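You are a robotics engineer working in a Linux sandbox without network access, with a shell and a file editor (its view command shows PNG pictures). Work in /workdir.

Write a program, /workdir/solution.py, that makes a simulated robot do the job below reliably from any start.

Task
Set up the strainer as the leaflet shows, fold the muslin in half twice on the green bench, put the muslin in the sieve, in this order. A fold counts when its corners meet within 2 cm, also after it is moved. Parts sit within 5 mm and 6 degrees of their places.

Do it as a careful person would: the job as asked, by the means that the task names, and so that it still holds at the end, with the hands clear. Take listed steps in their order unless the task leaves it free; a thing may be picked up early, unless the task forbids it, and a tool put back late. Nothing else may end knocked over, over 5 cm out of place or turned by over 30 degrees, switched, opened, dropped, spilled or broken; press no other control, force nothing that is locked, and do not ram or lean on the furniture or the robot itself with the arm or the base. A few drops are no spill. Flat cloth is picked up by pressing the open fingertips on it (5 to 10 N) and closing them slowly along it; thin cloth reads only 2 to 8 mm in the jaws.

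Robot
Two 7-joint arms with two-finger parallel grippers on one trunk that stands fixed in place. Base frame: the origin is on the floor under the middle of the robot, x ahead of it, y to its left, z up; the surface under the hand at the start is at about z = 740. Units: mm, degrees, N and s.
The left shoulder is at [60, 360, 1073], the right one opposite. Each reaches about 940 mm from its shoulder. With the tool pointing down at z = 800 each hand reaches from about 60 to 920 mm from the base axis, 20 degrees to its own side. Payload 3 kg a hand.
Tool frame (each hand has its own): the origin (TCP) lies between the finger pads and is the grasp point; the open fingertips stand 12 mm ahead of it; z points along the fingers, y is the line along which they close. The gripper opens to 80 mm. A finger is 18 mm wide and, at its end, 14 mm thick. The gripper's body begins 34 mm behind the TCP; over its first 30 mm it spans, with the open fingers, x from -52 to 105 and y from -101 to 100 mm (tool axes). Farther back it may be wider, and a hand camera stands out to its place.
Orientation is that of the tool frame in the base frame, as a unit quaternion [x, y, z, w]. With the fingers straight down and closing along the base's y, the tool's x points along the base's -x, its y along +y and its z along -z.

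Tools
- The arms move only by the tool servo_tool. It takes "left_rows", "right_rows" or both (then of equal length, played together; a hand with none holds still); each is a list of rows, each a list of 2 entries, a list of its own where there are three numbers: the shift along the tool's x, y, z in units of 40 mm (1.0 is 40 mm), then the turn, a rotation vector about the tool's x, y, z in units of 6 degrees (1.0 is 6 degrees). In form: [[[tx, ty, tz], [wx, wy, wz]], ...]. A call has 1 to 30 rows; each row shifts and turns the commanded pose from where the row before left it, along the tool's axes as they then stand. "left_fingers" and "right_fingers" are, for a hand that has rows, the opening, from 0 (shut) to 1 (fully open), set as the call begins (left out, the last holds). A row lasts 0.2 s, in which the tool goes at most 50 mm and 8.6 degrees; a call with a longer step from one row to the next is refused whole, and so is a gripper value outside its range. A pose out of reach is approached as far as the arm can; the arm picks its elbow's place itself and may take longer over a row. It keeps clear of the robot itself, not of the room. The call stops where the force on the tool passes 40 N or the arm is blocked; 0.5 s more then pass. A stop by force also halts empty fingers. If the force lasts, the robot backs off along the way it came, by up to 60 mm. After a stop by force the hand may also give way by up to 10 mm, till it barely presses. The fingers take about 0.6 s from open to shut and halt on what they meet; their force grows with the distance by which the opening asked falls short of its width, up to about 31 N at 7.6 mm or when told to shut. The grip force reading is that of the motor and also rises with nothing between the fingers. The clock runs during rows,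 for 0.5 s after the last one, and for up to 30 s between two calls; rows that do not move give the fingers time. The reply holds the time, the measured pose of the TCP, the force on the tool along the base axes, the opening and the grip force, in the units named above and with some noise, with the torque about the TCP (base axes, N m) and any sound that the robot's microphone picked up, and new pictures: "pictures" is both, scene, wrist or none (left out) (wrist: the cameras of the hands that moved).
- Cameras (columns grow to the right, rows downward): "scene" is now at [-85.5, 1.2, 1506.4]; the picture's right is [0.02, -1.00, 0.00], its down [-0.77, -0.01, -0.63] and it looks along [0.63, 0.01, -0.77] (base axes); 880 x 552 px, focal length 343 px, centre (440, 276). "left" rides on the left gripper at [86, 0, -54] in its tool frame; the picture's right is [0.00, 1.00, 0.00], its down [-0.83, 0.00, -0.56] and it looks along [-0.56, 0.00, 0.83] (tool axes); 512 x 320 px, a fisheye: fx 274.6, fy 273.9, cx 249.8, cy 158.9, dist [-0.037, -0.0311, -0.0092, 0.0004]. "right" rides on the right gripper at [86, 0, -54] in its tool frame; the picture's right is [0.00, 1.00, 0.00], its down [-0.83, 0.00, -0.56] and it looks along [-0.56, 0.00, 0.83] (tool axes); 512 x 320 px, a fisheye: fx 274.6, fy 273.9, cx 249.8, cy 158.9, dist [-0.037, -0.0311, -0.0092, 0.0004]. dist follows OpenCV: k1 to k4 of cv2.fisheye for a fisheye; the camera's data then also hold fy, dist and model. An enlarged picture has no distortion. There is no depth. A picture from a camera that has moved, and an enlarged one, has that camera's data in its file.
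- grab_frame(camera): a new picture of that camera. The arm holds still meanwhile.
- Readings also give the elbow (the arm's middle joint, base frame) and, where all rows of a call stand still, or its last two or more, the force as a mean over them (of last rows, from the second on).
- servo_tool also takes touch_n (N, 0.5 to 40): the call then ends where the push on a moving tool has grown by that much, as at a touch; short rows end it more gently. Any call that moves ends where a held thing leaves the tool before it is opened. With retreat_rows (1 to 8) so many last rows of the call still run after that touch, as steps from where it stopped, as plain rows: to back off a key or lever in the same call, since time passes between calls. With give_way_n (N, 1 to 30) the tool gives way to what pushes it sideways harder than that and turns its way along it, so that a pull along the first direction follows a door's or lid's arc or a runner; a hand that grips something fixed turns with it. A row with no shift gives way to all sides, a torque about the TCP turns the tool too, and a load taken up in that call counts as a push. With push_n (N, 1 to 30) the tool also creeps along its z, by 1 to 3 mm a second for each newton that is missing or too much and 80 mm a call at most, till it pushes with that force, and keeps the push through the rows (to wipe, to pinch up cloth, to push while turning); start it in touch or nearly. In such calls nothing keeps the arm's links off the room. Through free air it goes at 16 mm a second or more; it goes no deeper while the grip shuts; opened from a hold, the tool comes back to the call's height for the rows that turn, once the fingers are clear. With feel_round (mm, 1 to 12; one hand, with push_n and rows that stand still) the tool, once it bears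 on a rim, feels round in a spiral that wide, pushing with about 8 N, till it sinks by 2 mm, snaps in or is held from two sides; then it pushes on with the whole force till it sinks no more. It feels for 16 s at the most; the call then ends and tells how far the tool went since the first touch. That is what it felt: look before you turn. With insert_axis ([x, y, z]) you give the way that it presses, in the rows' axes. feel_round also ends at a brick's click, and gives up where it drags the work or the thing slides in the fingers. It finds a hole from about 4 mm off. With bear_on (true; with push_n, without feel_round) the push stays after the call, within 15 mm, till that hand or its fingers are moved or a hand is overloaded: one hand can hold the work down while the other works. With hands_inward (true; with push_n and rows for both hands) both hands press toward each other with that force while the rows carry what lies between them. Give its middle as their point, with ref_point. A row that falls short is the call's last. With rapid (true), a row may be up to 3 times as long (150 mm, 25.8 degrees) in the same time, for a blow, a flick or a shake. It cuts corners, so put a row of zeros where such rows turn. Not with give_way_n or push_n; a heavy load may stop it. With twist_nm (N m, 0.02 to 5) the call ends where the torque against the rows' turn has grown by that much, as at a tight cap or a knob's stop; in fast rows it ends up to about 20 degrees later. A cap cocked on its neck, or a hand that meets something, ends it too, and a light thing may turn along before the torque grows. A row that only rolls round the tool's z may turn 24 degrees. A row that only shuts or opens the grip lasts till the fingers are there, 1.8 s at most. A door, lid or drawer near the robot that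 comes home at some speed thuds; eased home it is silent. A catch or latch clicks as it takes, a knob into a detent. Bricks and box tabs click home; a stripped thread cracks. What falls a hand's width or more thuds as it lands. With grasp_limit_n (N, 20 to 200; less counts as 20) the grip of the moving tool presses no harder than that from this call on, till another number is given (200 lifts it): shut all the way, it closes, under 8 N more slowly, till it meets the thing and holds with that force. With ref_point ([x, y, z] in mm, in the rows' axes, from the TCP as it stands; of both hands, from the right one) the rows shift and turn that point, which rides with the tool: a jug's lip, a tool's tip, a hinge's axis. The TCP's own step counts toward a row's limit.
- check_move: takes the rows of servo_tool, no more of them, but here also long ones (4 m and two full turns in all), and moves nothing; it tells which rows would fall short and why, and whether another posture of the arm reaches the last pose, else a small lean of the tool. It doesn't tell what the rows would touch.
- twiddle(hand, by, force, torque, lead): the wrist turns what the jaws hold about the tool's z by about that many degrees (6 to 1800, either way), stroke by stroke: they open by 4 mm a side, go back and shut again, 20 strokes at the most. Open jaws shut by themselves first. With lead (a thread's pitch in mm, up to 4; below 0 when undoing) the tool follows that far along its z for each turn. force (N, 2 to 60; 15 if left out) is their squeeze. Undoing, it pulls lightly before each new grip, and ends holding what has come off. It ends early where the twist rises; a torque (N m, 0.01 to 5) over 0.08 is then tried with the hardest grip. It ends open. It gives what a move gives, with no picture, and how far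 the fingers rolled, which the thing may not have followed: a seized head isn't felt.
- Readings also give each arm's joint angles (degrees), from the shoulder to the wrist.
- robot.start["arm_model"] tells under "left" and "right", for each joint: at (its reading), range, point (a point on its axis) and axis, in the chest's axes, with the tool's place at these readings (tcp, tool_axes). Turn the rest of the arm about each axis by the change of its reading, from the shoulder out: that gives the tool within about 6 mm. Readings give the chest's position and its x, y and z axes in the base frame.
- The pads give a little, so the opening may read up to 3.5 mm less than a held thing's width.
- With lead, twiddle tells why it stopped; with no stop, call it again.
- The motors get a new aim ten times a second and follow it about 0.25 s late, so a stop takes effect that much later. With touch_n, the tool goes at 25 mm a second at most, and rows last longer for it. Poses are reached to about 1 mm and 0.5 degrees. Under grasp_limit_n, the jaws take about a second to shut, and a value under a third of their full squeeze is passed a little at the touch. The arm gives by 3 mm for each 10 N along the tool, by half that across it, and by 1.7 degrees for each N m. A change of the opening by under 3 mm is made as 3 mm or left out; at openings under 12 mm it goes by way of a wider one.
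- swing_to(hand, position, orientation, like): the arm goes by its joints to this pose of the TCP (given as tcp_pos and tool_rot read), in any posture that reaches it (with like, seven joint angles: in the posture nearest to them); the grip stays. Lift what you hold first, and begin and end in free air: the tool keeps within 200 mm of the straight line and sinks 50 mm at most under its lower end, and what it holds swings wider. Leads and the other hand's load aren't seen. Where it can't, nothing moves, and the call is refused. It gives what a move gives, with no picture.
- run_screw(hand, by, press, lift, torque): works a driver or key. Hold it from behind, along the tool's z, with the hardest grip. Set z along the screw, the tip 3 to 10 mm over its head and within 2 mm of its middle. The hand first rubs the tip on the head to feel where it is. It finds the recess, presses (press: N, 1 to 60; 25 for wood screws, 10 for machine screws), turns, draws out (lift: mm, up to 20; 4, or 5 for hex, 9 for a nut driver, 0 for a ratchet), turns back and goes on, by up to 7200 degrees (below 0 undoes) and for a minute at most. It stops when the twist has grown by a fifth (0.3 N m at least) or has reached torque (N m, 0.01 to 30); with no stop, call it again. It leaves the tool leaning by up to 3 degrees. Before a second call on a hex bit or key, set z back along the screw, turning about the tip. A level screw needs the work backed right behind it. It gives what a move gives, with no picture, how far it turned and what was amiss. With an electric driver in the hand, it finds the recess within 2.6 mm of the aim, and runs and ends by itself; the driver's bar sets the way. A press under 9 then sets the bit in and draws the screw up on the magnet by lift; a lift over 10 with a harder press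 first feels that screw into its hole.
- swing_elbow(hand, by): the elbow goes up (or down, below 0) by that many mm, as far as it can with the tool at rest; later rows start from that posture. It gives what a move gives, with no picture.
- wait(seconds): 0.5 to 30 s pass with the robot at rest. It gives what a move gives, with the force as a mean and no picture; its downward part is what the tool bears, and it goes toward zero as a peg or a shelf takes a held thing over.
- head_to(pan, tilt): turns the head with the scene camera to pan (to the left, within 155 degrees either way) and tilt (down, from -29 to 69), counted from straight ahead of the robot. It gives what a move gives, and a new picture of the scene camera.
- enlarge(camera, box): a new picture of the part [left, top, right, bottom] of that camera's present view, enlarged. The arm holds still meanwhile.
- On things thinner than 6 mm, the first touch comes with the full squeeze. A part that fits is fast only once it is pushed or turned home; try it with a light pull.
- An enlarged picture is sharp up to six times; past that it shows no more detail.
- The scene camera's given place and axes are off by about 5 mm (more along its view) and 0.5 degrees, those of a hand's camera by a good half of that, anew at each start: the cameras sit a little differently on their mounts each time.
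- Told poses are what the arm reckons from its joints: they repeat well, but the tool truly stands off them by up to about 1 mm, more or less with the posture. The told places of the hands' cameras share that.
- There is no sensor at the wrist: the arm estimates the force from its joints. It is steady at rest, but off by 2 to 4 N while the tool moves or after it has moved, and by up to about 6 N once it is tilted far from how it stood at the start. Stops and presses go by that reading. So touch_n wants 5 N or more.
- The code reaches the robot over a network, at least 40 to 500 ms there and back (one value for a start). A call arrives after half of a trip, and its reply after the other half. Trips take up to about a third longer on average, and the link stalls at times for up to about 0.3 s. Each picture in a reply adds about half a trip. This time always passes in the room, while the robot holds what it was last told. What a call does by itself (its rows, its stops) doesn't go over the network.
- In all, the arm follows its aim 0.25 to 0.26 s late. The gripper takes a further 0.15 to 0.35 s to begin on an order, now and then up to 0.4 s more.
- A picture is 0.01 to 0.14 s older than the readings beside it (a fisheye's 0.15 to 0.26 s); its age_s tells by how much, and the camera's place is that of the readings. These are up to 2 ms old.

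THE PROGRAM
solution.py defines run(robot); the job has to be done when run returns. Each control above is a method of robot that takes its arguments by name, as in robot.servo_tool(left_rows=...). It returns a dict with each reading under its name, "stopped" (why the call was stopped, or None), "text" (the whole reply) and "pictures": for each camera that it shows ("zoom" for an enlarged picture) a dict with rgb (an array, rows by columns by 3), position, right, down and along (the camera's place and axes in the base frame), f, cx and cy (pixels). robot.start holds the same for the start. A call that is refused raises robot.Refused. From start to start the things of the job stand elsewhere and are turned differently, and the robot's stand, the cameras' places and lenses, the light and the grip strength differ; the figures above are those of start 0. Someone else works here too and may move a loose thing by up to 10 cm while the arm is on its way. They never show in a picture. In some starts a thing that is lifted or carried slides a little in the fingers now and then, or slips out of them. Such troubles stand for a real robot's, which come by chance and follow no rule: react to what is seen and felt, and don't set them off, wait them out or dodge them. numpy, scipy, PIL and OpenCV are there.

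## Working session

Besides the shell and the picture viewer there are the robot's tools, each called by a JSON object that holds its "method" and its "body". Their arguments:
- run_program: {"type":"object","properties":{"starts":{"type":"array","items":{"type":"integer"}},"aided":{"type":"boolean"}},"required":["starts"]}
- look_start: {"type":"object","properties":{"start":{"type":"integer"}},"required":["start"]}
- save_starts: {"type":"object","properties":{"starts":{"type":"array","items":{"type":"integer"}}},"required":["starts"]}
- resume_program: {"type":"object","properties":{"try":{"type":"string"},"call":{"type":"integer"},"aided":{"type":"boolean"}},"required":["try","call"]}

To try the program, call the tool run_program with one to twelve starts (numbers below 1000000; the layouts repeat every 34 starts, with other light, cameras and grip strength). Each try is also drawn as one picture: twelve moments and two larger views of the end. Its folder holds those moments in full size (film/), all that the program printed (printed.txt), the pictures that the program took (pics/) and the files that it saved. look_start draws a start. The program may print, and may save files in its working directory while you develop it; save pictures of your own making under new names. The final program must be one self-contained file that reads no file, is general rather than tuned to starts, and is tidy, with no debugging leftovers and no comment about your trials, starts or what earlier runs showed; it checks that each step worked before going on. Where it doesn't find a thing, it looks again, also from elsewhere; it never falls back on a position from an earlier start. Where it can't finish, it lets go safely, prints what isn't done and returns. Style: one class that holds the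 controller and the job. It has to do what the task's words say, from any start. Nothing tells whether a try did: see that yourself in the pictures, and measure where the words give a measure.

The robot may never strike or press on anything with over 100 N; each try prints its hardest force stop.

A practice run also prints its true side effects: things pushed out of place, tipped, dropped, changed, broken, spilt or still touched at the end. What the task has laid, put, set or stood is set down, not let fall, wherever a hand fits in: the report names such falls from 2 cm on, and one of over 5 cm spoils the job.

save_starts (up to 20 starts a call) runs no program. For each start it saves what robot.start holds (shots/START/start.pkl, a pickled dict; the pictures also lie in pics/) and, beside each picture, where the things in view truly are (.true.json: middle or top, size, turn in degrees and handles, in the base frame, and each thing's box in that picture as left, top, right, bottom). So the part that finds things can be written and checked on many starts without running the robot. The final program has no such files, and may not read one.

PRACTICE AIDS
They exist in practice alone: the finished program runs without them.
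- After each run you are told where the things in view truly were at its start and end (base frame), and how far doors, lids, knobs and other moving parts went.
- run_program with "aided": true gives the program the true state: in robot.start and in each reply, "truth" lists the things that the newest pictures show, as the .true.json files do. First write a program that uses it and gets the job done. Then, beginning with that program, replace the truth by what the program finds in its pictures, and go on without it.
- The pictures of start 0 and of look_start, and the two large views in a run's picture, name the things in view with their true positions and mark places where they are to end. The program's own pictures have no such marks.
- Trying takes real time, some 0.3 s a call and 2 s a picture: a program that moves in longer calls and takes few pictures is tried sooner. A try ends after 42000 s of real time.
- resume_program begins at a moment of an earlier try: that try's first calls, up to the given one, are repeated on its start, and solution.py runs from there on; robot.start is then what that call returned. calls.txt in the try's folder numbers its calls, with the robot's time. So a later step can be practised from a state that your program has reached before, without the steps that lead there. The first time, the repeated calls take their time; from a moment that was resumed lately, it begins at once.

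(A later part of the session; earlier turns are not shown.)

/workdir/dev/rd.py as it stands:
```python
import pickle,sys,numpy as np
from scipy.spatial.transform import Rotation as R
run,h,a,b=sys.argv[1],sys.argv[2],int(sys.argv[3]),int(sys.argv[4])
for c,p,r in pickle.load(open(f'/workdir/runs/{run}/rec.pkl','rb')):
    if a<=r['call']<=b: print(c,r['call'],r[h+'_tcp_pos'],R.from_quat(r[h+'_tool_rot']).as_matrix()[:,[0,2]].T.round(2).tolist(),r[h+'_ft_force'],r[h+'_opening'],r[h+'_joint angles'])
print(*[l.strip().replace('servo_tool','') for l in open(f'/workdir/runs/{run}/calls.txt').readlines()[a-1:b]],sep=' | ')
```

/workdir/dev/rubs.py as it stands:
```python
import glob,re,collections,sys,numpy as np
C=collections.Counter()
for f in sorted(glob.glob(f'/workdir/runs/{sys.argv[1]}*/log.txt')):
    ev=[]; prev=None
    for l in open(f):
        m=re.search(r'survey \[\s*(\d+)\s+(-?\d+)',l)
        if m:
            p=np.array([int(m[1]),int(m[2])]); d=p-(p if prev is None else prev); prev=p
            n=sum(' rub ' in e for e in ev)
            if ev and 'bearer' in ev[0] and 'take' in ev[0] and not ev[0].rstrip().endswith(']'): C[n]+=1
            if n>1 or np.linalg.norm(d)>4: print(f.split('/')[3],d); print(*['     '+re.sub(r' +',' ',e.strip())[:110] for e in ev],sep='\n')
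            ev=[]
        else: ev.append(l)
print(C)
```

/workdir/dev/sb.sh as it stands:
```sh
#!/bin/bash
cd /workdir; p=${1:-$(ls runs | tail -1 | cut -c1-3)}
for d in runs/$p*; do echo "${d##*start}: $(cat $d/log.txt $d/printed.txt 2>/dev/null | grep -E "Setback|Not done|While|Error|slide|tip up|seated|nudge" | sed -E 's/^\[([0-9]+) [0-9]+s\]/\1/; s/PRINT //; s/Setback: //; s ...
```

{"method": "run_program", "body": {"starts": [5117,5108,5121,5123,5124,5125,5126,5127,5128,5129,5130,5133]}}

```text
start 5117: the program ran to its end; ended at 499 s after 266 calls; force stops 0; side effects: none; picture: runs/130_start5117/film.png
truly, at the start (base frame, mm): straining tub middle [713.0, -379.0, 777.0], turned 173.0 degrees; wooden bearer middle [467.0, 350.0, 759.0], turned -104.0 degrees; wooden bearer middle [484.0, 15.0, 759.0], turned 92.0 degrees; wooden bearer middle [538.0, -359.0, 759.0], turned -83.0 degrees; sieve middle [693.0, 363.0, 758.0], turned 57.0 degrees; muslin middle [667.0, -47.0, 750.0], its own corners [[517.0, 48.0, 741.0], [574.0, -187.0, 741.0], [784.0, -144.0, 741.0], [759.0, 102.0, 741.0]], 57% lying open; green bench top [770.0, -50.0, 740.0], turned -90.0 degrees; sieve top [693.0, 363.0, 744.0], turned 57.0 degrees
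truly, at the end (base frame, mm): straining tub middle [713.0, -379.0, 777.0], turned 173.0 degrees; wooden bearer middle [713.0, -378.0, 814.0], turned 173.0 degrees; wooden bearer middle [704.0, -453.0, 814.0], turned -7.0 degrees; wooden bearer middle [723.0, -304.0, 814.0], turned -7.0 degrees; sieve middle [713.0, -380.0, 841.0], turned -7.0 degrees; muslin middle [735.0, -389.0, 831.0], its own corners [[783.0, -479.0, 830.0], [789.0, -478.0, 829.0], [788.0, -477.0, 828.0], [784.0, -477.0, 828.0]], 26% lying open; green bench top [770.0, -50.0, 740.0], turned -90.0 degrees; sieve top [713.0, -380.0, 827.0], turned 173.0 degrees

start 5108: the program ran to its end; ended at 464 s after 275 calls; force stops 0; side effects: none; picture: runs/130_start5108/film.png
truly, at the start (base frame, mm): straining tub middle [562.0, -428.0, 777.0], turned 161.0 degrees; wooden bearer middle [338.0, 210.0, 759.0], turned -85.0 degrees; wooden bearer middle [321.0, -109.0, 759.0], turned -78.0 degrees; wooden bearer middle [312.0, -434.0, 759.0], turned -88.0 degrees; sieve middle [558.0, 233.0, 758.0], turned 116.0 degrees; muslin middle [573.0, -99.0, 740.0], its own corners [[391.0, 51.0, 741.0], [423.0, -270.0, 741.0], [745.0, -245.0, 741.0], [713.0, 77.0, 741.0]], 100% lying open; green bench top [620.0, -100.0, 740.0], turned -90.0 degrees; sieve top [558.0, 233.0, 744.0], turned 116.0 degrees
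truly, at the end (base frame, mm): straining tub middle [562.0, -429.0, 777.0], turned 161.0 degrees; wooden bearer middle [562.0, -428.0, 814.0], turned 161.0 degrees; wooden bearer middle [538.0, -500.0, 814.0], turned 161.0 degrees; wooden bearer middle [587.0, -358.0, 814.0], turned 161.0 degrees; sieve middle [562.0, -430.0, 841.0], turned -19.0 degrees; muslin middle [551.0, -444.0, 831.0], its own corners [[450.0, -475.0, 830.0], [451.0, -476.0, 830.0], [453.0, -476.0, 828.0], [454.0, -473.0, 828.0]], 28% lying open; green bench top [620.0, -100.0, 740.0], turned -90.0 degrees; sieve top [562.0, -430.0, 827.0], turned 161.0 degrees

start 5121: the program ran to its end; ended at 623 s after 311 calls; force stops 0; side effects: none; picture: runs/130_start5121/film.png
truly, at the start (base frame, mm): straining tub middle [790.0, -482.0, 777.0], turned -91.0 degrees; wooden bearer middle [487.0, 302.0, 759.0], turned 90.0 degrees; wooden bearer middle [514.0, -133.0, 759.0], turned 105.0 degrees; wooden bearer middle [558.0, -467.0, 759.0], turned 102.0 degrees; sieve middle [679.0, 256.0, 758.0], turned 58.0 degrees; muslin middle [717.0, -97.0, 750.0], its own corners [[567.0, -2.0, 741.0], [624.0, -237.0, 741.0], [834.0, -194.0, 741.0], [809.0, 52.0, 741.0]], 57% lying open; green bench top [820.0, -100.0, 740.0], turned -90.0 degrees; sieve top [679.0, 256.0, 744.0], turned 58.0 degrees
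truly, at the end (base frame, mm): straining tub middle [791.0, -482.0, 777.0], turned -92.0 degrees; wooden bearer middle [791.0, -482.0, 814.0], turned 88.0 degrees; wooden bearer middle [867.0, -484.0, 814.0], turned -92.0 degrees; wooden bearer middle [715.0, -480.0, 814.0], turned -92.0 degrees; sieve middle [792.0, -482.0, 841.0], turned -2.0 degrees; muslin middle [805.0, -470.0, 832.0], its own corners [[881.0, -414.0, 830.0], [888.0, -414.0, 829.0], [893.0, -408.0, 828.0], [893.0, -410.0, 828.0]], 27% lying open; green bench top [820.0, -100.0, 740.0], turned -90.0 degrees; sieve top [792.0, -482.0, 827.0], turned -92.0 degrees

start 5123: the program ran to its end; ended at 602 s after 279 calls; force stops 0; side effects: none; picture: runs/130_start5123/film.png
truly, at the start (base frame, mm): straining tub middle [598.0, -321.0, 777.0], turned -133.0 degrees; wooden bearer middle [439.0, 260.0, 759.0], turned -85.0 degrees; wooden bearer middle [363.0, -4.0, 759.0], turned -98.0 degrees; wooden bearer middle [392.0, -303.0, 759.0], turned -85.0 degrees; sieve middle [644.0, 392.0, 758.0], turned -151.0 degrees; muslin middle [567.0, 3.0, 750.0], its own corners [[417.0, 98.0, 741.0], [474.0, -137.0, 741.0], [684.0, -93.0, 741.0], [659.0, 152.0, 741.0]], 57% lying open; green bench top [670.0, 0.0, 740.0], turned -90.0 degrees; sieve top [644.0, 392.0, 744.0], turned -151.0 degrees; leaflet middle [902.0, -12.0, 873.0], turned -87.0 degrees
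truly, at the end (base frame, mm): straining tub middle [597.0, -319.0, 777.0], turned -133.0 degrees; wooden bearer middle [596.0, -319.0, 814.0], turned -133.0 degrees; wooden bearer middle [652.0, -371.0, 814.0], turned -133.0 degrees; wooden bearer middle [543.0, -268.0, 814.0], turned -133.0 degrees; sieve middle [597.0, -319.0, 841.0], turned 137.0 degrees; muslin middle [603.0, -335.0, 831.0], its own corners [[590.0, -437.0, 830.0], [598.0, -438.0, 829.0], [593.0, -437.0, 828.0], [591.0, -438.0, 828.0]], 28% lying open; green bench top [670.0, 0.0, 740.0], turned -90.0 degrees; sieve top [597.0, -319.0, 827.0], turned -133.0 degrees

start 5124: the program ran to its end; ended at 508 s after 278 calls; force stops 0; side effects: none; picture: runs/130_start5124/film.png
truly, at the start (base frame, mm): straining tub middle [708.0, -406.0, 777.0], turned -86.0 degrees; wooden bearer middle [479.0, 229.0, 759.0], turned -91.0 degrees; wooden bearer middle [479.0, -110.0, 759.0], turned 89.0 degrees; wooden bearer middle [490.0, -412.0, 759.0], turned -102.0 degrees; sieve middle [668.0, 233.0, 758.0], turned 25.0 degrees; muslin middle [667.0, -97.0, 750.0], its own corners [[517.0, -2.0, 741.0], [574.0, -236.0, 741.0], [784.0, -193.0, 741.0], [759.0, 52.0, 741.0]], 57% lying open; green bench top [770.0, -100.0, 740.0], turned -90.0 degrees; sieve top [668.0, 233.0, 744.0], turned 25.0 degrees
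truly, at the end (base frame, mm): straining tub middle [707.0, -411.0, 777.0], turned -86.0 degrees; wooden bearer middle [706.0, -411.0, 814.0], turned -86.0 degrees; wooden bearer middle [782.0, -404.0, 814.0], turned 94.0 degrees; wooden bearer middle [632.0, -417.0, 814.0], turned -86.0 degrees; sieve middle [708.0, -410.0, 841.0], turned 4.0 degrees; muslin middle [712.0, -393.0, 831.0], its own corners [[793.0, -325.0, 830.0], [789.0, -324.0, 829.0], [789.0, -319.0, 828.0], [790.0, -327.0, 828.0]], 28% lying open; green bench top [770.0, -100.0, 740.0], turned -90.0 degrees; sieve top [708.0, -410.0, 827.0], turned -86.0 degrees

start 5125: the program ran to its end; ended at 523 s after 288 calls; force stops 0; side effects: none; picture: runs/130_start5125/film.png
truly, at the start (base frame, mm): straining tub middle [542.0, -351.0, 777.0], turned 166.0 degrees; wooden bearer middle [310.0, 322.0, 759.0], turned -89.0 degrees; wooden bearer middle [316.0, -5.0, 759.0], turned -99.0 degrees; wooden bearer middle [329.0, -376.0, 759.0], turned -83.0 degrees; sieve middle [570.0, 354.0, 758.0], turned -76.0 degrees; muslin middle [530.0, -12.0, 741.0], its own corners [[343.0, 101.0, 771.0], [413.0, -206.0, 741.0], [725.0, -124.0, 741.0], [636.0, 185.0, 741.0]], 100% lying open; green bench top [620.0, 0.0, 740.0], turned -90.0 degrees; sieve top [570.0, 354.0, 744.0], turned -76.0 degrees; leaflet middle [850.0, 62.0, 873.0], turned -87.0 degrees
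truly, at the end (base frame, mm): straining tub middle [542.0, -351.0, 777.0], turned 166.0 degrees; wooden bearer middle [541.0, -350.0, 814.0], turned 166.0 degrees; wooden bearer middle [523.0, -423.0, 814.0], turned 166.0 degrees; wooden bearer middle [560.0, -277.0, 814.0], turned -14.0 degrees; sieve middle [542.0, -352.0, 841.0], turned 166.0 degrees; muslin middle [533.0, -362.0, 831.0], its own corners [[436.0, -400.0, 830.0], [438.0, -403.0, 830.0], [434.0, -407.0, 829.0], [436.0, -401.0, 828.0]], 28% lying open; green bench top [620.0, 0.0, 740.0], turned -90.0 degrees; sieve top [542.0, -352.0, 827.0], turned 166.0 degrees

start 5126: the program ran to its end; ended at 492 s after 230 calls; force stops 0; side effects: none; picture: runs/130_start5126/film.png
truly, at the start (base frame, mm): straining tub middle [731.0, -450.0, 777.0], turned 94.0 degrees; wooden bearer middle [499.0, 218.0, 759.0], turned -85.0 degrees; wooden bearer middle [479.0, -177.0, 759.0], turned -94.0 degrees; wooden bearer middle [503.0, -528.0, 759.0], turned -66.0 degrees; sieve middle [684.0, 188.0, 758.0], turned -95.0 degrees; muslin middle [667.0, -97.0, 750.0], its own corners [[517.0, -2.0, 741.0], [574.0, -236.0, 741.0], [784.0, -193.0, 741.0], [759.0, 52.0, 741.0]], 57% lying open; green bench top [770.0, -100.0, 740.0], turned -90.0 degrees; sieve top [684.0, 188.0, 744.0], turned -95.0 degrees
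truly, at the end (base frame, mm): straining tub middle [730.0, -453.0, 777.0], turned 95.0 degrees; wooden bearer middle [655.0, -460.0, 814.0], turned -85.0 degrees; wooden bearer middle [805.0, -446.0, 814.0], turned -85.0 degrees; wooden bearer middle [730.0, -453.0, 814.0], turned 95.0 degrees; sieve middle [730.0, -453.0, 841.0], turned -85.0 degrees; muslin middle [733.0, -437.0, 831.0], its own corners [[808.0, -375.0, 830.0], [811.0, -374.0, 829.0], [815.0, -369.0, 828.0], [815.0, -373.0, 828.0]], 26% lying open; green bench top [770.0, -100.0, 740.0], turned -90.0 degrees; sieve top [730.0, -453.0, 827.0], turned 95.0 degrees

start 5127: the program ran to its end; ended at 501 s after 253 calls; force stops 0; side effects: none; picture: runs/130_start5127/film.png
truly, at the start (base frame, mm): straining tub middle [618.0, -315.0, 777.0], turned -85.0 degrees; wooden bearer middle [360.0, 401.0, 759.0], turned -80.0 degrees; wooden bearer middle [375.0, 72.0, 759.0], turned 87.0 degrees; wooden bearer middle [448.0, -366.0, 759.0], turned -89.0 degrees; sieve middle [589.0, 417.0, 758.0], turned 179.0 degrees; muslin middle [567.0, 3.0, 750.0], its own corners [[417.0, 98.0, 741.0], [474.0, -137.0, 741.0], [684.0, -93.0, 741.0], [659.0, 152.0, 741.0]], 57% lying open; green bench top [670.0, 0.0, 740.0], turned -90.0 degrees; sieve top [589.0, 417.0, 744.0], turned 179.0 degrees; leaflet middle [875.0, -21.0, 873.0], turned -88.0 degrees
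truly, at the end (base frame, mm): straining tub middle [617.0, -315.0, 777.0], turned -85.0 degrees; wooden bearer middle [617.0, -317.0, 814.0], turned -84.0 degrees; wooden bearer middle [691.0, -309.0, 814.0], turned 95.0 degrees; wooden bearer middle [542.0, -323.0, 814.0], turned -85.0 degrees; sieve middle [617.0, -315.0, 841.0], turned 95.0 degrees; muslin middle [613.0, -331.0, 831.0], its own corners [[536.0, -400.0, 830.0], [537.0, -404.0, 829.0], [536.0, -401.0, 829.0], [536.0, -400.0, 828.0]], 27% lying open; green bench top [670.0, 0.0, 740.0], turned -90.0 degrees; sieve top [617.0, -315.0, 827.0], turned -85.0 degrees

start 5128: the program ran to its end; ended at 491 s after 265 calls; force stops 1, the hardest at 40 N; side effects: none; picture: runs/130_start5128/film.png
truly, at the start (base frame, mm): straining tub middle [748.0, -579.0, 777.0], turned -145.0 degrees; wooden bearer middle [394.0, 197.0, 759.0], turned 86.0 degrees; wooden bearer middle [400.0, -101.0, 759.0], turned 100.0 degrees; wooden bearer middle [416.0, -430.0, 759.0], turned 91.0 degrees; sieve middle [618.0, 165.0, 758.0], turned -174.0 degrees; muslin middle [617.0, -147.0, 750.0], its own corners [[467.0, -52.0, 741.0], [524.0, -286.0, 741.0], [734.0, -243.0, 741.0], [709.0, 2.0, 741.0]], 57% lying open; green bench top [720.0, -150.0, 740.0], turned -90.0 degrees; sieve top [618.0, 165.0, 744.0], turned -174.0 degrees
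truly, at the end (base frame, mm): straining tub middle [747.0, -579.0, 777.0], turned -144.0 degrees; wooden bearer middle [703.0, -519.0, 814.0], turned 36.0 degrees; wooden bearer middle [790.0, -640.0, 814.0], turned 36.0 degrees; wooden bearer middle [748.0, -579.0, 814.0], turned 36.0 degrees; sieve middle [748.0, -580.0, 841.0], turned 126.0 degrees; muslin middle [756.0, -596.0, 831.0], its own corners [[727.0, -691.0, 830.0], [729.0, -690.0, 829.0], [728.0, -697.0, 828.0], [726.0, -696.0, 828.0]], 28% lying open; green bench top [720.0, -150.0, 740.0], turned -90.0 degrees; sieve top [748.0, -580.0, 827.0], turned -144.0 degrees

start 5129: the program ran to its end; ended at 440 s after 231 calls; force stops 0; side effects: none; picture: runs/130_start5129/film.png
truly, at the start (base frame, mm): straining tub middle [773.0, -513.0, 777.0], turned -180.0 degrees; wooden bearer middle [481.0, 220.0, 759.0], turned -91.0 degrees; wooden bearer middle [482.0, -76.0, 759.0], turned -82.0 degrees; wooden bearer middle [512.0, -470.0, 759.0], turned -68.0 degrees; sieve middle [682.0, 213.0, 758.0], turned -83.0 degrees; muslin middle [667.0, -97.0, 750.0], its own corners [[517.0, -2.0, 741.0], [574.0, -236.0, 741.0], [784.0, -193.0, 741.0], [759.0, 52.0, 741.0]], 57% lying open; green bench top [770.0, -100.0, 740.0], turned -90.0 degrees; sieve top [682.0, 213.0, 744.0], turned -83.0 degrees
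truly, at the end (base frame, mm): straining tub middle [773.0, -513.0, 777.0], turned -180.0 degrees; wooden bearer middle [773.0, -439.0, 814.0], turned -180.0 degrees; wooden bearer middle [772.0, -588.0, 814.0], turned -180.0 degrees; wooden bearer middle [773.0, -513.0, 814.0], turned 0.0 degrees; sieve middle [772.0, -513.0, 841.0], turned -180.0 degrees; muslin middle [787.0, -501.0, 831.0], its own corners [[868.0, -431.0, 830.0], [866.0, -428.0, 829.0], [866.0, -431.0, 828.0], [868.0, -437.0, 828.0]], 27% lying open; green bench top [770.0, -100.0, 740.0], turned -90.0 degrees; sieve top [772.0, -513.0, 827.0], turned -180.0 degrees

start 5130: the program ran to its end; ended at 567 s after 306 calls; force stops 0; side effects: none; picture: runs/130_start5130/film.png
truly, at the start (base frame, mm): straining tub middle [750.0, -444.0, 777.0], turned 67.0 degrees; wooden bearer middle [490.0, 388.0, 759.0], turned 94.0 degrees; wooden bearer middle [485.0, -57.0, 759.0], turned 84.0 degrees; wooden bearer middle [535.0, -425.0, 759.0], turned -85.0 degrees; sieve middle [736.0, 372.0, 758.0], turned 11.0 degrees; muslin middle [667.0, -47.0, 750.0], its own corners [[517.0, 48.0, 741.0], [574.0, -187.0, 741.0], [784.0, -144.0, 741.0], [759.0, 102.0, 741.0]], 57% lying open; green bench top [770.0, -50.0, 740.0], turned -90.0 degrees; sieve top [736.0, 372.0, 744.0], turned 11.0 degrees
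truly, at the end (base frame, mm): straining tub middle [749.0, -444.0, 777.0], turned 67.0 degrees; wooden bearer middle [681.0, -414.0, 814.0], turned 66.0 degrees; wooden bearer middle [818.0, -475.0, 814.0], turned 66.0 degrees; wooden bearer middle [749.0, -443.0, 814.0], turned 67.0 degrees; sieve middle [751.0, -445.0, 841.0], turned -24.0 degrees; muslin middle [769.0, -458.0, 831.0], its own corners [[791.0, -559.0, 830.0], [794.0, -559.0, 829.0], [790.0, -559.0, 828.0], [786.0, -558.0, 828.0]], 27% lying open; green bench top [770.0, -50.0, 740.0], turned -90.0 degrees; sieve top [751.0, -445.0, 827.0], turned 66.0 degrees

start 5133: the program ran to its end; ended at 541 s after 257 calls; force stops 0; side effects: none; picture: runs/130_start5133/film.png
truly, at the start (base frame, mm): straining tub middle [746.0, -444.0, 777.0], turned 26.0 degrees; wooden bearer middle [594.0, 197.0, 759.0], turned -86.0 degrees; wooden bearer middle [533.0, -61.0, 759.0], turned 90.0 degrees; wooden bearer middle [551.0, -419.0, 759.0], turned -87.0 degrees; sieve middle [864.0, 338.0, 758.0], turned -107.0 degrees; muslin middle [717.0, -47.0, 750.0], its own corners [[567.0, 48.0, 741.0], [624.0, -186.0, 741.0], [834.0, -143.0, 741.0], [809.0, 102.0, 741.0]], 57% lying open; green bench top [820.0, -50.0, 740.0], turned -90.0 degrees; sieve top [864.0, 338.0, 744.0], turned -107.0 degrees
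truly, at the end (base frame, mm): straining tub middle [747.0, -442.0, 777.0], turned 26.0 degrees; wooden bearer middle [747.0, -442.0, 814.0], turned -154.0 degrees; wooden bearer middle [779.0, -510.0, 814.0], turned 26.0 degrees; wooden bearer middle [713.0, -376.0, 814.0], turned 26.0 degrees; sieve middle [747.0, -443.0, 841.0], turned -154.0 degrees; muslin middle [753.0, -434.0, 831.0], its own corners [[794.0, -339.0, 830.0], [791.0, -337.0, 830.0], [794.0, -332.0, 829.0], [793.0, -337.0, 828.0]], 28% lying open; green bench top [820.0, -50.0, 740.0], turned -90.0 degrees; sieve top [747.0, -443.0, 827.0], turned 26.0 degrees
```

```bash
cd /workdir && dev/sb.sh | sed -E 's/ +seated [^;]*;/ ok;/g'; python3 dev/rubs.py 130; for s in 5117 5108; do sed -n '/take r sieve/,/front/p' runs/130_start$s/log.txt | grep -v survey | cut -c1-100; done
```

```text
5108: 140   NOT ok;142 nudge right [-1.5  2.5 -0. ];156 ok;
5117: 151 ok;
5121: 52 DROP;93 tip up;116 the bearer is not where it was seen;197 ok;
5123: 123 ok;164 pinch;
5124: 105 DROP;163 ok;
5125: 109 the sieve is not where it was seen;142 ok;
5126: 115 ok;
5127: 137 ok;
5128: 112 ok;216 (left hand): the force on the tool passed its limit at 40 N;
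5129: 116 ok;
5130: 136 ok;177 pinch;205 pinch;
5133: 140 ok;
130_start5124 [-1 -4]
     [15 26s] take r bearer 478 -110 759 g -62 0
     [30 48s] rub 2.0 [-0. 0.6 9.8] [ 0.2 -0.2 0.1]
Counter({0: 25, 1: 12})
[110 179s] take r sieve 611 271 740 g 0 0 
[122 200s]   held [ 5.4  0.9 -3.4] [-0.5  0.3  0. ]
[130 209s]   held [ 6.   1.3 -3.9] [-0.2 -1.6  0.2]
[151 238s]   seated [-0.6 -0.3  0. ] [ 0. -0.  0.] m0.99
[156 251s] front 410.3 396.0
[109 158s] take r sieve 558 232 740 g 0 0 
[117 171s]   held [3.9 0.4 0.5] [ 0.1  0.2 -0.1]
[122 179s]   held [ 5.7  0.1 -3.1] [-0.1  0.4  0. ]
[128 185s]   held [ 6.1  0.3 -4.1] [ 0.1 -1.   0.1]
[140 200s]   NOT seated [ 1.1 -1.9  0. ] [ 0.5 -0.   0. ] m0.98
[142 200s] nudge right [-1.5  2.5 -0. ]
[156 220s]   seated [0.1 1.1 0. ] [-179.8   -0.     0. ] m0.88
[161 232s] front 259.7 252.0
```

```bash
cd /workdir && python3 dev/rd.py 130_start5128 left 210 220; grep -n "push_round" -n src/*.py; sed -n 205,222p runs/130_start5128/calls.txt
```

```text
scene 210 [300.0, 639.8, 1119.8] [[-0.94, 0.34, 0.0], [0.0, 0.01, -1.0]] [-1.9, 0.5, -1.0] 40.5 [-49.1, -34.2, -0.2, 144.2, -0.2, 69.7, -69.1]
left 213 [615.8, 144.1, 778.7] [[0.16, 0.96, 0.24], [0.04, 0.24, -0.97]] [-1.5, -0.5, 0.6] 79.9 [-2.9, 41.3, 27.6, 109.7, -46.9, 45.7, -43.3]
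scene 219 [301.0, 639.4, 1121.6] [[-0.94, 0.34, 0.0], [-0.0, 0.0, -1.0]] [-0.1, -0.6, -1.0] 76.8 [-53.2, -34.1, 3.5, 143.9, 1.9, 70.1, -71.1]
scene 220 [301.0, 639.4, 1121.6] [[-0.94, 0.34, 0.0], [-0.0, 0.0, -1.0]] [-0.1, -0.6, -1.0] 76.8 [-53.2, -34.1, 3.5, 143.9, 1.9, 70.1, -71.1]
210 368.0 s enlarge | 211 373.5 s  | 212 374.9 s  | 213 374.9 s grab_frame | 214 375.9 s  | 215 377.3 s  | 216 382.3 s  | 217 383.9 s  | 218 388.9 s  | 219 388.9 s enlarge | 220 389.3 s enlarge
src/40_muslin.py:183:    def push_round(self, middle):
src/40_muslin.py:253:            self.push_round(middle)
205 355.1 s servo_tool
206 356.9 s servo_tool
207 362.2 s servo_tool
208 367.5 s swing_to
209 367.6 s enlarge
210 368.0 s enlarge
211 373.5 s servo_tool
212 374.9 s servo_tool
213 374.9 s grab_frame
214 375.9 s servo_tool
215 377.3 s servo_tool
216 382.3 s servo_tool
217 383.9 s servo_tool
218 388.9 s servo_tool
219 388.9 s enlarge
220 389.3 s enlarge
221 394.9 s servo_tool
222 396.3 s servo_tool
```

```bash
cd /workdir && cat src/40_muslin.py src/90_job.py
```

```text
    # ------------------------------------------------------------ the muslin

    def feel_front(self):
        """Find the bench's front edge with a light touch of the fingers."""
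        start = tip_pose((self.area[0, 0] - 18, 0), -12, 0)
        self.travel({"right": shifted(start, UP * 60)}, opening=0)
        self.move({"right": start}, step=20)
        if not self.shift(["right"], [50, 0, 0], step=3, touch_n=5):
            raise RuntimeError("the bench's edge was not felt")
        self.front = self.pose("right")[0, 3] + 9
        self.move({"right": [start, shifted(start, UP * 80)]})
        return True

    def trace_cloth(self, low, high, inside):
        """Map the muslin within a rectangle from the head, given a point of it; gives its corners."""
        view = self.zoom(low, high)
        grid = ground_grid(low, high, 1.5, BENCH + 2)
        in_sight = np.isinf(cast(view, grid.reshape(-1, 3), self.things())[0]).reshape(grid.shape[:2])
        region = cloth_region(view, grid, in_sight, tuple(((inside - low)[:2] / 1.5).astype(int)), self.front)
        if not region.any():
            raise RuntimeError("the muslin is not to be seen")
        self.cloth = {"points": grid[region], "area": region.sum() * 1.5 ** 2,
                      "inner": grid[np.round(ndimage.distance_transform_edt(region)) == 12],
                      "outer": grid[(np.round(ndimage.distance_transform_edt(~region)) == 14)
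                                    & (colours_at(view, grid) == GREEN) & (grid[..., 0] > self.front)]}
        return four_corners(grid[region] - UP * 2)

    def see_cloth(self):
        if not self.cloth_map.any():
            raise RuntimeError("the muslin is not to be seen")
        points = MAP[self.cloth_map]
        depth = ndimage.distance_transform_edt(self.cloth_map)[self.cloth_map]
        return self.trace_cloth(points.min(0) - 60, points.max(0) + 60, points[depth.argmax()])

    def folded_to(self, corners, size):
        """Whether the muslin has this size, with no layer standing out by 2 cm."""
        return misshape(corners, size) < 25 and sticking_out(self.cloth["points"], corners) < 20

    def overhang(self, y):
        points = self.cloth["points"]
        return self.front - points[np.abs(points[:, 1] - y) < 9, 0].min(initial=np.inf)

    def see_cloth_again(self, hand):
        """See that the muslin under the hand lies as it did."""
        view = self.look(hand)
        for ring, wrong in (("inner", GREEN), ("outer", CREAM)):
            points = self.cloth[ring]
            points = points[np.linalg.norm(points - level(self.pose(hand)[:3, 3]), axis=1) < 130]
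            points = points[np.isinf(cast(view, points, view["hand"])[0])]
            low, high = (colours_at(view, points + UP * z) for z in (0, 25))
            if ((low == wrong) & (high == wrong)).sum() > 0.35 * (low != UNSEEN).sum() + 10:
                raise RuntimeError("the muslin is not where it was seen")

    def come_to_cloth(self, goals, opening):
        """Bring the hands close over their goals and look once more."""
        self.travel({hand: shifted(goal, UP * 90) for hand, goal in goals.items()}, opening=opening)
        self.move({hand: shifted(goal, UP * 25) for hand, goal in goals.items()}, step=30, settle=1)
        for hand in goals:
            self.see_cloth_again(hand)

    def feel_cloth(self, hands, most=14.0):
        if any(not 1.2 < self.opening(hand) < most for hand in hands):
            raise RuntimeError("the muslin is not in the jaws as it should be")

    def work_place(self, y=35.0):
        """The middle of the place where the muslin is folded: at this y if the strainer leaves room."""
        tub = place(self.tub["pose"], SQUARE * 250)
        return np.array([max(self.front, 335) + 178, max(tub[:, 1].max() + 265, y), BENCH])

    def drag_poses(self, hand, strokes):
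        """Poses of the shut fingertips along the first of the strokes for which they have room."""
        heights = self.heights(12, cloth=False)
        for stroke, lean, yaw in product(strokes, (0, 15), (60, 30, 0, 90, -30, 120, -60, 150)):
            poses = [leaned_in(hand, tip_pose(point, 0, -yaw * SIDE[hand], heading(120) * lean))
                     for point in np.linspace(*stroke, 4)]
            if all(in_reach(hand, pose) and headroom(heights, place(pose, BODY)) > 5 for pose in poses):
                return poses
        return []

    def drag(self, left_strokes, right_strokes):
        """Press a fingertip of each hand on the muslin and slide it; one alone where they would meet."""
        left, right = self.drag_poses("left", left_strokes), self.drag_poses("right", right_strokes)
        if any(min(span(a[:3, 3], b[:3, 3]), span(wrist(a), wrist(b))) < 230 for a, b in zip(left, right)):
            right = []
        paths = {hand: path for hand, path in zip(HANDS, (left, right)) if path}
        if not paths:
            raise RuntimeError("there is no room for a hand at the muslin")
        for hand in paths:
            self.swing_in(hand, tool_pose([600, 200 * SIDE[hand], 960], -45 * SIDE[hand]))
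        self.come_to_cloth({hand: path[0] for hand, path in paths.items()}, 0)
        self.move({hand: shifted(path[0], UP * 5) for hand, path in paths.items()}, step=12)
        self.set_fingers(paths, 0, push_n=5)
        self.move({hand: shifted(path[-1], UP * (self.pose(hand)[2, 3] - path[0][2, 3]))
                   for hand, path in paths.items()}, step=8, push_n=5)
        self.shift(paths, UP * 90, step=25)

    def spread(self, corners):
        """Draw the next two corners to their places in the open square."""
        inward = unit(unit(np.roll(corners, 1, 0) - corners) + unit(np.roll(corners, -1, 0) - corners))
        places = oblong(self.work_place(), OPEN)
        self.drag(*([(corners[i] + inset * inward[i], places[i] - inset * unit(SQUARE[i]))
                     for inset in (22, 45, 70, 100, 130)] for i in next(self.pulls)))

    def fold_once(self, corners):
        """Pinch the muslin up by its middle line and lay it down doubled, one end over the edge."""
        middle, yaw = corners.mean(0), bearing(corners[2:].mean(0) - corners[:2].mean(0))
        along, across, _ = ((self.cloth["points"] - middle) @ turn(UP * yaw)).T
        bulge = along[np.abs(across) < 20].mean()
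        middle = middle + bulge * heading(yaw) + 2 * heading(yaw - 90)
        pair = partial(hand_pair, np.clip((middle[0] - 595) / 5, 0, 12))
        self.travel({"left": leaned_in("left", tip_pose(middle + [200, 200, 0], 200, -120)),
                     "right": pair(middle, 200, 60)["right"]})
        self.come_to_cloth(pair(middle, 0, yaw), 56)
        self.move(pair(middle, 6, yaw), step=12)
        self.set_fingers(HANDS, 56, rows=6, push_n=8)
        self.set_fingers(HANDS, 0, push_n=8)
        self.set_fingers(HANDS, 0, rows=2)
        self.feel_cloth(HANDS, most=3.1)
        lane = self.work_place(np.interp(self.front, (425, 460), (35, -40)))[1]
        end = np.array([self.front - self.ledge + (CLOTH + bulge) / 2, lane + 58, 0])
        self.move(in_step([pair(middle, 165, yaw), pair(end - 200 * LEFT, 165)]), step=20)
        self.move(in_step([pair(end - 200 * (1 - share) * LEFT, height, 0, 13.6 * share)
                           for share, height in laying_arc(148, 10)]), step=15)
        self.move(in_step([pair(end, 10, 0, 15)] * 4 + [pair(end + 60 * LEFT, 16, 0, 15)]),
                  opening=40, step=10)
        self.shift(HANDS, UP * 130, step=25)

    def slide_strip(self, corners):
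        """Bring the doubled muslin's end back over the edge by its crease, where the layers cannot part."""
        along = unit(corners[2:].sum(0) - corners[:2].sum(0))
        marks = [(300, -11, 0), (30, -11, 0)]
        goal = level((self.front - self.ledge + (corners[0] - corners[1]) @ along, self.work_place()[1] + 78))
        far, near = zip(place(frame(corners[0], turn(UP * bearing(along))), marks), goal + marks)
        self.drag([far], [near])

    def scoop(self, spot, inset, layers, onward):
        """Slip a finger in from the right under the layers that overhang the bench, and take them onward.

        The flatter the pad, the better it lifts them, but a near bench leaves the arm little room.
        """
        beside = spot - (inset + 24) * LEFT
        self.swing_in("right", tool_pose([520, 100, 980], 90))
        self.move({"right": [tip_pose((500, spot[1] + 80), 68, 90), scoop_pose(beside, -6, 45, 10, 80)]},
                  opening=80, settle=1)
        self.see_cloth_again("right")
        for tilt in range(45, 24, -2):
            dip = min(80 * np.sin(np.radians(tilt)) - 10, 35)
            under = [scoop_pose(point, -6, height, tilt, 80)
                     for point, height in ((beside, 20), (beside, -dip), (spot, -dip))]
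            raised, shut = scoop_pose(spot, -3, 0, tilt, 80), scoop_pose(spot, -1, 7, tilt - 3)
            if self.can_follow("right", [*under, raised, shut, *onward]):
                break
        else:
            raise RuntimeError("there is no room for the hand before the bench")
        self.move({"right": under[0]}, step=12)
        if self.move({"right": under[1:]}, step=12, touch_n=15):
            raise RuntimeError("the hand met something before the bench")
        self.move({"right": raised}, step=6)
        for opening in (68, 56, 44, 32, 20):
            closing = scoop_pose(spot, -2, 6 - opening / 14, tilt - 3, opening)
            self.move({"right": [self.pose("right"), closing]}, opening=opening)
        self.move({"right": shut}, opening=0, settle=4)
        if self.opening("right") < layers * LAYER:
            self.set_fingers(["right"], 80)
            self.ledge = min(self.ledge + 8, OVERHANG + 16)
            raise RuntimeError("not all layers of the muslin are in the jaws")
        self.move({"right": onward}, step=15)
        self.feel_cloth(["right"])

    def fold_again(self, corners):
        """Take the overhanging end over to the far end, so low that its curl keeps the corners up."""
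        spot = level((self.front, corners[1, 1] + END_GRIP))
        skew = np.clip(0.2 * (corners[[1, 2], 0].sum() - corners[[0, 3], 0].sum()), -8, 8)
        hem = self.front - corners[1, 0] - 2
        way = corners[2] - hem * AHEAD + (END_GRIP + 3) * heading(90 + skew) - spot
        flip = [tip_pose(spot + share * way, height, 90 + share * skew, (lean, -9 * share ** 0.5, 0))
                for share, height, lean in FOLDING_OVER]
        self.scoop(spot, END_GRIP, 2, [leaned_in("right", pose, reach=REACH - 4) for pose in flip])
        self.set_fingers(["right"], 38, rows=5)
        self.shift(["right"], UP * 130, step=25)

    def push_round(self, middle):
        """Push the packet with the fingers' flanks, curving toward the robot, till it overhangs."""
        course = self.open_side
        behind = 5 - ((self.cloth["points"] - middle) @ heading(course)).min()
        path = [pushing_pose(middle, behind + 18, course)]
        while path[-1][0, 3] > self.front + CLOTH / 2 - 12:
            path.append(pushing_pose(middle, CLOTH / 4, course))
            course += np.clip(wrap(177 - course), -2.5, 2.5)
            middle = middle + 5 * heading(course)
        self.come_to_cloth({"left": path[0]}, 80)
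        self.move({"left": shifted(path[0], UP * 3)}, step=12)
        self.set_fingers(["left"], 80, push_n=4)
        self.move({"left": path[::2] + path[-1:]}, step=4.5, push_n=4)
        self.open_side = course
        inside = level((self.front + 40, middle[1]))
        for _ in range(4):
            corners = self.trace_cloth(inside - [100, 130, 0], inside + [20, 130, 0], inside)
            missing = self.ledge + 4 - self.overhang(corners[1, 1] + CORNER_GRIP)
            if missing < 2:
                break
            self.shift(["left"], -AHEAD * min(missing, 12), step=4, push_n=4)
        self.move({"left": [shifted(self.pose("left"), by) for by in ([1, 0, 4], [15, 0, 8], [15, 0, 120])]})

    def ways_into_sieve(self):
        """Paths that lay the hanging packet on the mesh along a diagonal, lowest corner first."""
        mesh = place(self.sieve["pose"], UP * MESH)
        heights = self.heights(10, self.sieve)
        ways = []
        for yaw, side in product(bearing(self.sieve["pose"][:3, 0]) + np.arange(0, 360, 90), (1, -1)):
            end = mesh + 67 * heading(yaw + side * 135)
            yaw -= 4 * (1 + side)
            course = heading(yaw + side * (90 + HANG))
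            way = [hanging_pose(end - short * course, mesh[2] - BENCH + above, yaw, roll, side, lean * course)
                   for short, above, roll, lean in LAYING_IN]
            strain = max(stretch_of("right", pose) for pose in way) - (REACH - 25)
            way = [leaned_in("right", pose, 20) for pose in way]
            if all(in_reach("right", pose) for pose in way):
                cramped = min(headroom(heights, place(pose, BODY)) for pose in way) < 0
                twist = abs(wrist_turn("right", way[0]) - 60)
                ways.append((1000 * cramped - 40 * side + max(strain, 0) + twist / 9, way))
        return [way for _, way in sorted(ways, key=lambda way: way[0])]

    def lay_in_sieve(self, spot):
        """Take the packet by its open side, next to its four corners, and lay it on the mesh."""
        lift = [hanging_pose(spot + ahead * heading(HANG), height, 90, roll, 1, lean * AHEAD)
                for ahead, height, roll, lean in LIFTING_OFF]
        self.scoop(spot, CORNER_GRIP, 4, lift)
        way = next((way for way in self.ways_into_sieve() if self.can_follow("right", way)), None)
        if way is None:
            raise RuntimeError("the sieve is out of reach")
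        hem = place(np.linalg.inv(way[0]), way[0][:3, 3] + lattice((-50, 50), (-50, 50), (-200, -200), 25))
        route = self.route("right", way[0], self.heights(0), hem, 10)
        self.move({"right": [leaned_in("right", pose, reach=REACH - 3) for pose in route]}, step=25, settle=3)
        self.feel_cloth(["right"])
        self.move({"right": way[1:]}, step=15)
        self.set_fingers(["right"], 36, rows=5)
        self.shift(["right"], UP * 130, step=15)

    def muslin_step(self):
        """Make the move that the look of the muslin calls for. Tells whether that laid it in the sieve."""
        if not self.build_step():
            return False
        corners = self.see_cloth()
        middle, yaw = corners.mean(0), yaw_of(corners)
        if self.folded_to(corners, PACKET):
            self.open_side += wrap(yaw - self.open_side, 90)
            spot = level((self.front, corners[1, 1] + CORNER_GRIP))
            if abs(wrap(180 - self.open_side)) < 20 and self.overhang(spot[1]) > self.ledge - 3:
                self.lay_in_sieve(spot)
                return True
            self.push_round(middle)
        elif self.folded_to(corners, STRIP):
            if abs(yaw) < 12 and -6 < self.front - self.ledge - corners[1, 0] < 14:
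                self.fold_again(corners)
            else:
                self.slide_strip(corners)
        elif misshape(corners, OPEN) < 9 and abs(yaw) < 8 and span(middle, self.work_place()) < 20:
            self.fold_once(corners)
        else:
            self.spread(corners)
        return False

    def inspect(self):
        """See from all round that the muslin lies folded on the mesh, and that the strainer still stands."""
        grid = place(self.sieve["pose"], ground_grid((-107, -107), (107, 107), 1.5, MESH + 3))
        points = grid.reshape(-1, 3)
        votes = np.zeros(len(points))
        for view in self.look_round({"right": place(self.sieve["pose"], UP * 20)}):
            depth = cast(view, points, [self.sieve] + view["hand"])[0]
            in_sight = depth > np.linalg.norm(points - camera_pose(view)[:3, 3], axis=1)
            in_sight &= colours_at(view, points) != UNSEEN
            light = ndimage.minimum_filter(rgb_at(view, grid)[..., 0], 3).ravel()
            votes += in_sight * np.sign(light - 0.7 * np.percentile(light[in_sight], 75))
        pale = votes.reshape(grid.shape[:2]) > 0
        packet = grid[ndimage.binary_opening(pale, np.ones((3, 3)), iterations=3)]
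        if len(packet) < 100 or misshape(four_corners(packet * [1, 1, 0] + UP * BENCH), PACKET) > 30:
            raise RuntimeError("the muslin does not lie neatly in the sieve")
        return self.build_step()

    # ------------------------------------------------------------ the whole job

    def get_bearings(self):
        self.move({hand: [at_height(self.pose(hand), 1120), PARKED[hand]] for hand in HANDS})
        self.overview = self.look("scene")
        self.find_bench()
        view = self.zoom(*self.area)
        self.tub, self.sieve, self.bearers = None, None, []
        self.find_tub(view)
        self.sieve = next(iter(self.search(view, SIEVE, 1)), None)
        self.bearers = self.search(view, BEARER, len(NOTCHES))
        self.map_the_rest(view)
        self.calibrate(view)
        return True

    def let_go(self):
        """Set down what is still held, open the fingers and raise the hands."""
        if self.load and self.opening(self.load["hand"]) > 4:
            hand, origin = self.load["hand"], self.load["origin"]
            with suppress(RuntimeError):
                if span(self.pose(hand)[:3, 3], self.tool_for(origin, 0)[:3, 3]) > 15:
                    self.carry(origin, 25)
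            with suppress(RuntimeError):
                self.move({hand: at_height(self.pose(hand), self.tool_for(origin, -3)[2, 3])}, touch_n=6)
            self.load["thing"]["pose"] = self.pose(hand) @ self.load["held"]
            self.release(hand, self.opening(hand))
        if self.load:
            self.load["thing"].update(lost=True, pose=self.pose(self.load["hand"]) @ self.load["held"])
            self.load = None
        for hand in HANDS:
            elbow = self.readings[hand + "_elbow"]
            if elbow[0] < 0 and elbow[2] < shoulder(hand)[2] + 150:
                self.raise_elbow(hand)
        holding = [hand for hand in HANDS if self.front and 1 < self.opening(hand) < 14]
        if holding:
            middle = np.mean([self.pose(hand)[:3, 3] for hand in holding], axis=0)
            if middle[2] > BENCH + 50:
                self.shift(holding, level(self.work_place() - middle, 0), step=20)
                self.shift(holding, UP * (BENCH + 40 - middle[2]), step=20)
            self.set_fingers(holding, 40)
        low = [hand for hand in HANDS if self.pose(hand)[2, 3] < BENCH + 200]
        if low:
            self.move({hand: leaned_in(hand, shifted(self.pose(hand), UP * 90)) for hand in low}, step=20)

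    def repeat(self, step, rounds):
        """Run a step, recovering from what goes wrong. Tells whether it came to report its work as done."""
        for _ in range(rounds):
            try:
                if step():
                    return True
            except self.mishaps as error:
                print(f"Setback: {error}")
                with suppress(*self.mishaps):
                    self.let_go()
        return False

    def run(self):
        stages = [("find the things", self.get_bearings, 3),
                  ("set up the strainer", self.build_step, 30),
                  ("find the bench's edge", self.feel_front, 3),
                  ("fold the muslin twice and put it in the sieve", self.muslin_step, 50),
                  ("see the muslin lie folded in the sieve", self.inspect, 2)]
        while stages and self.repeat(*stages[0][1:]):
            stages.pop(0)
        for hand in HANDS:
            with suppress(*self.mishaps):
                self.park([hand])
        print("Not done: " + "; ".join(stage[0] for stage in stages) if stages else "The job is done.")


def run(robot):
    StrainerJob(robot).run()
```

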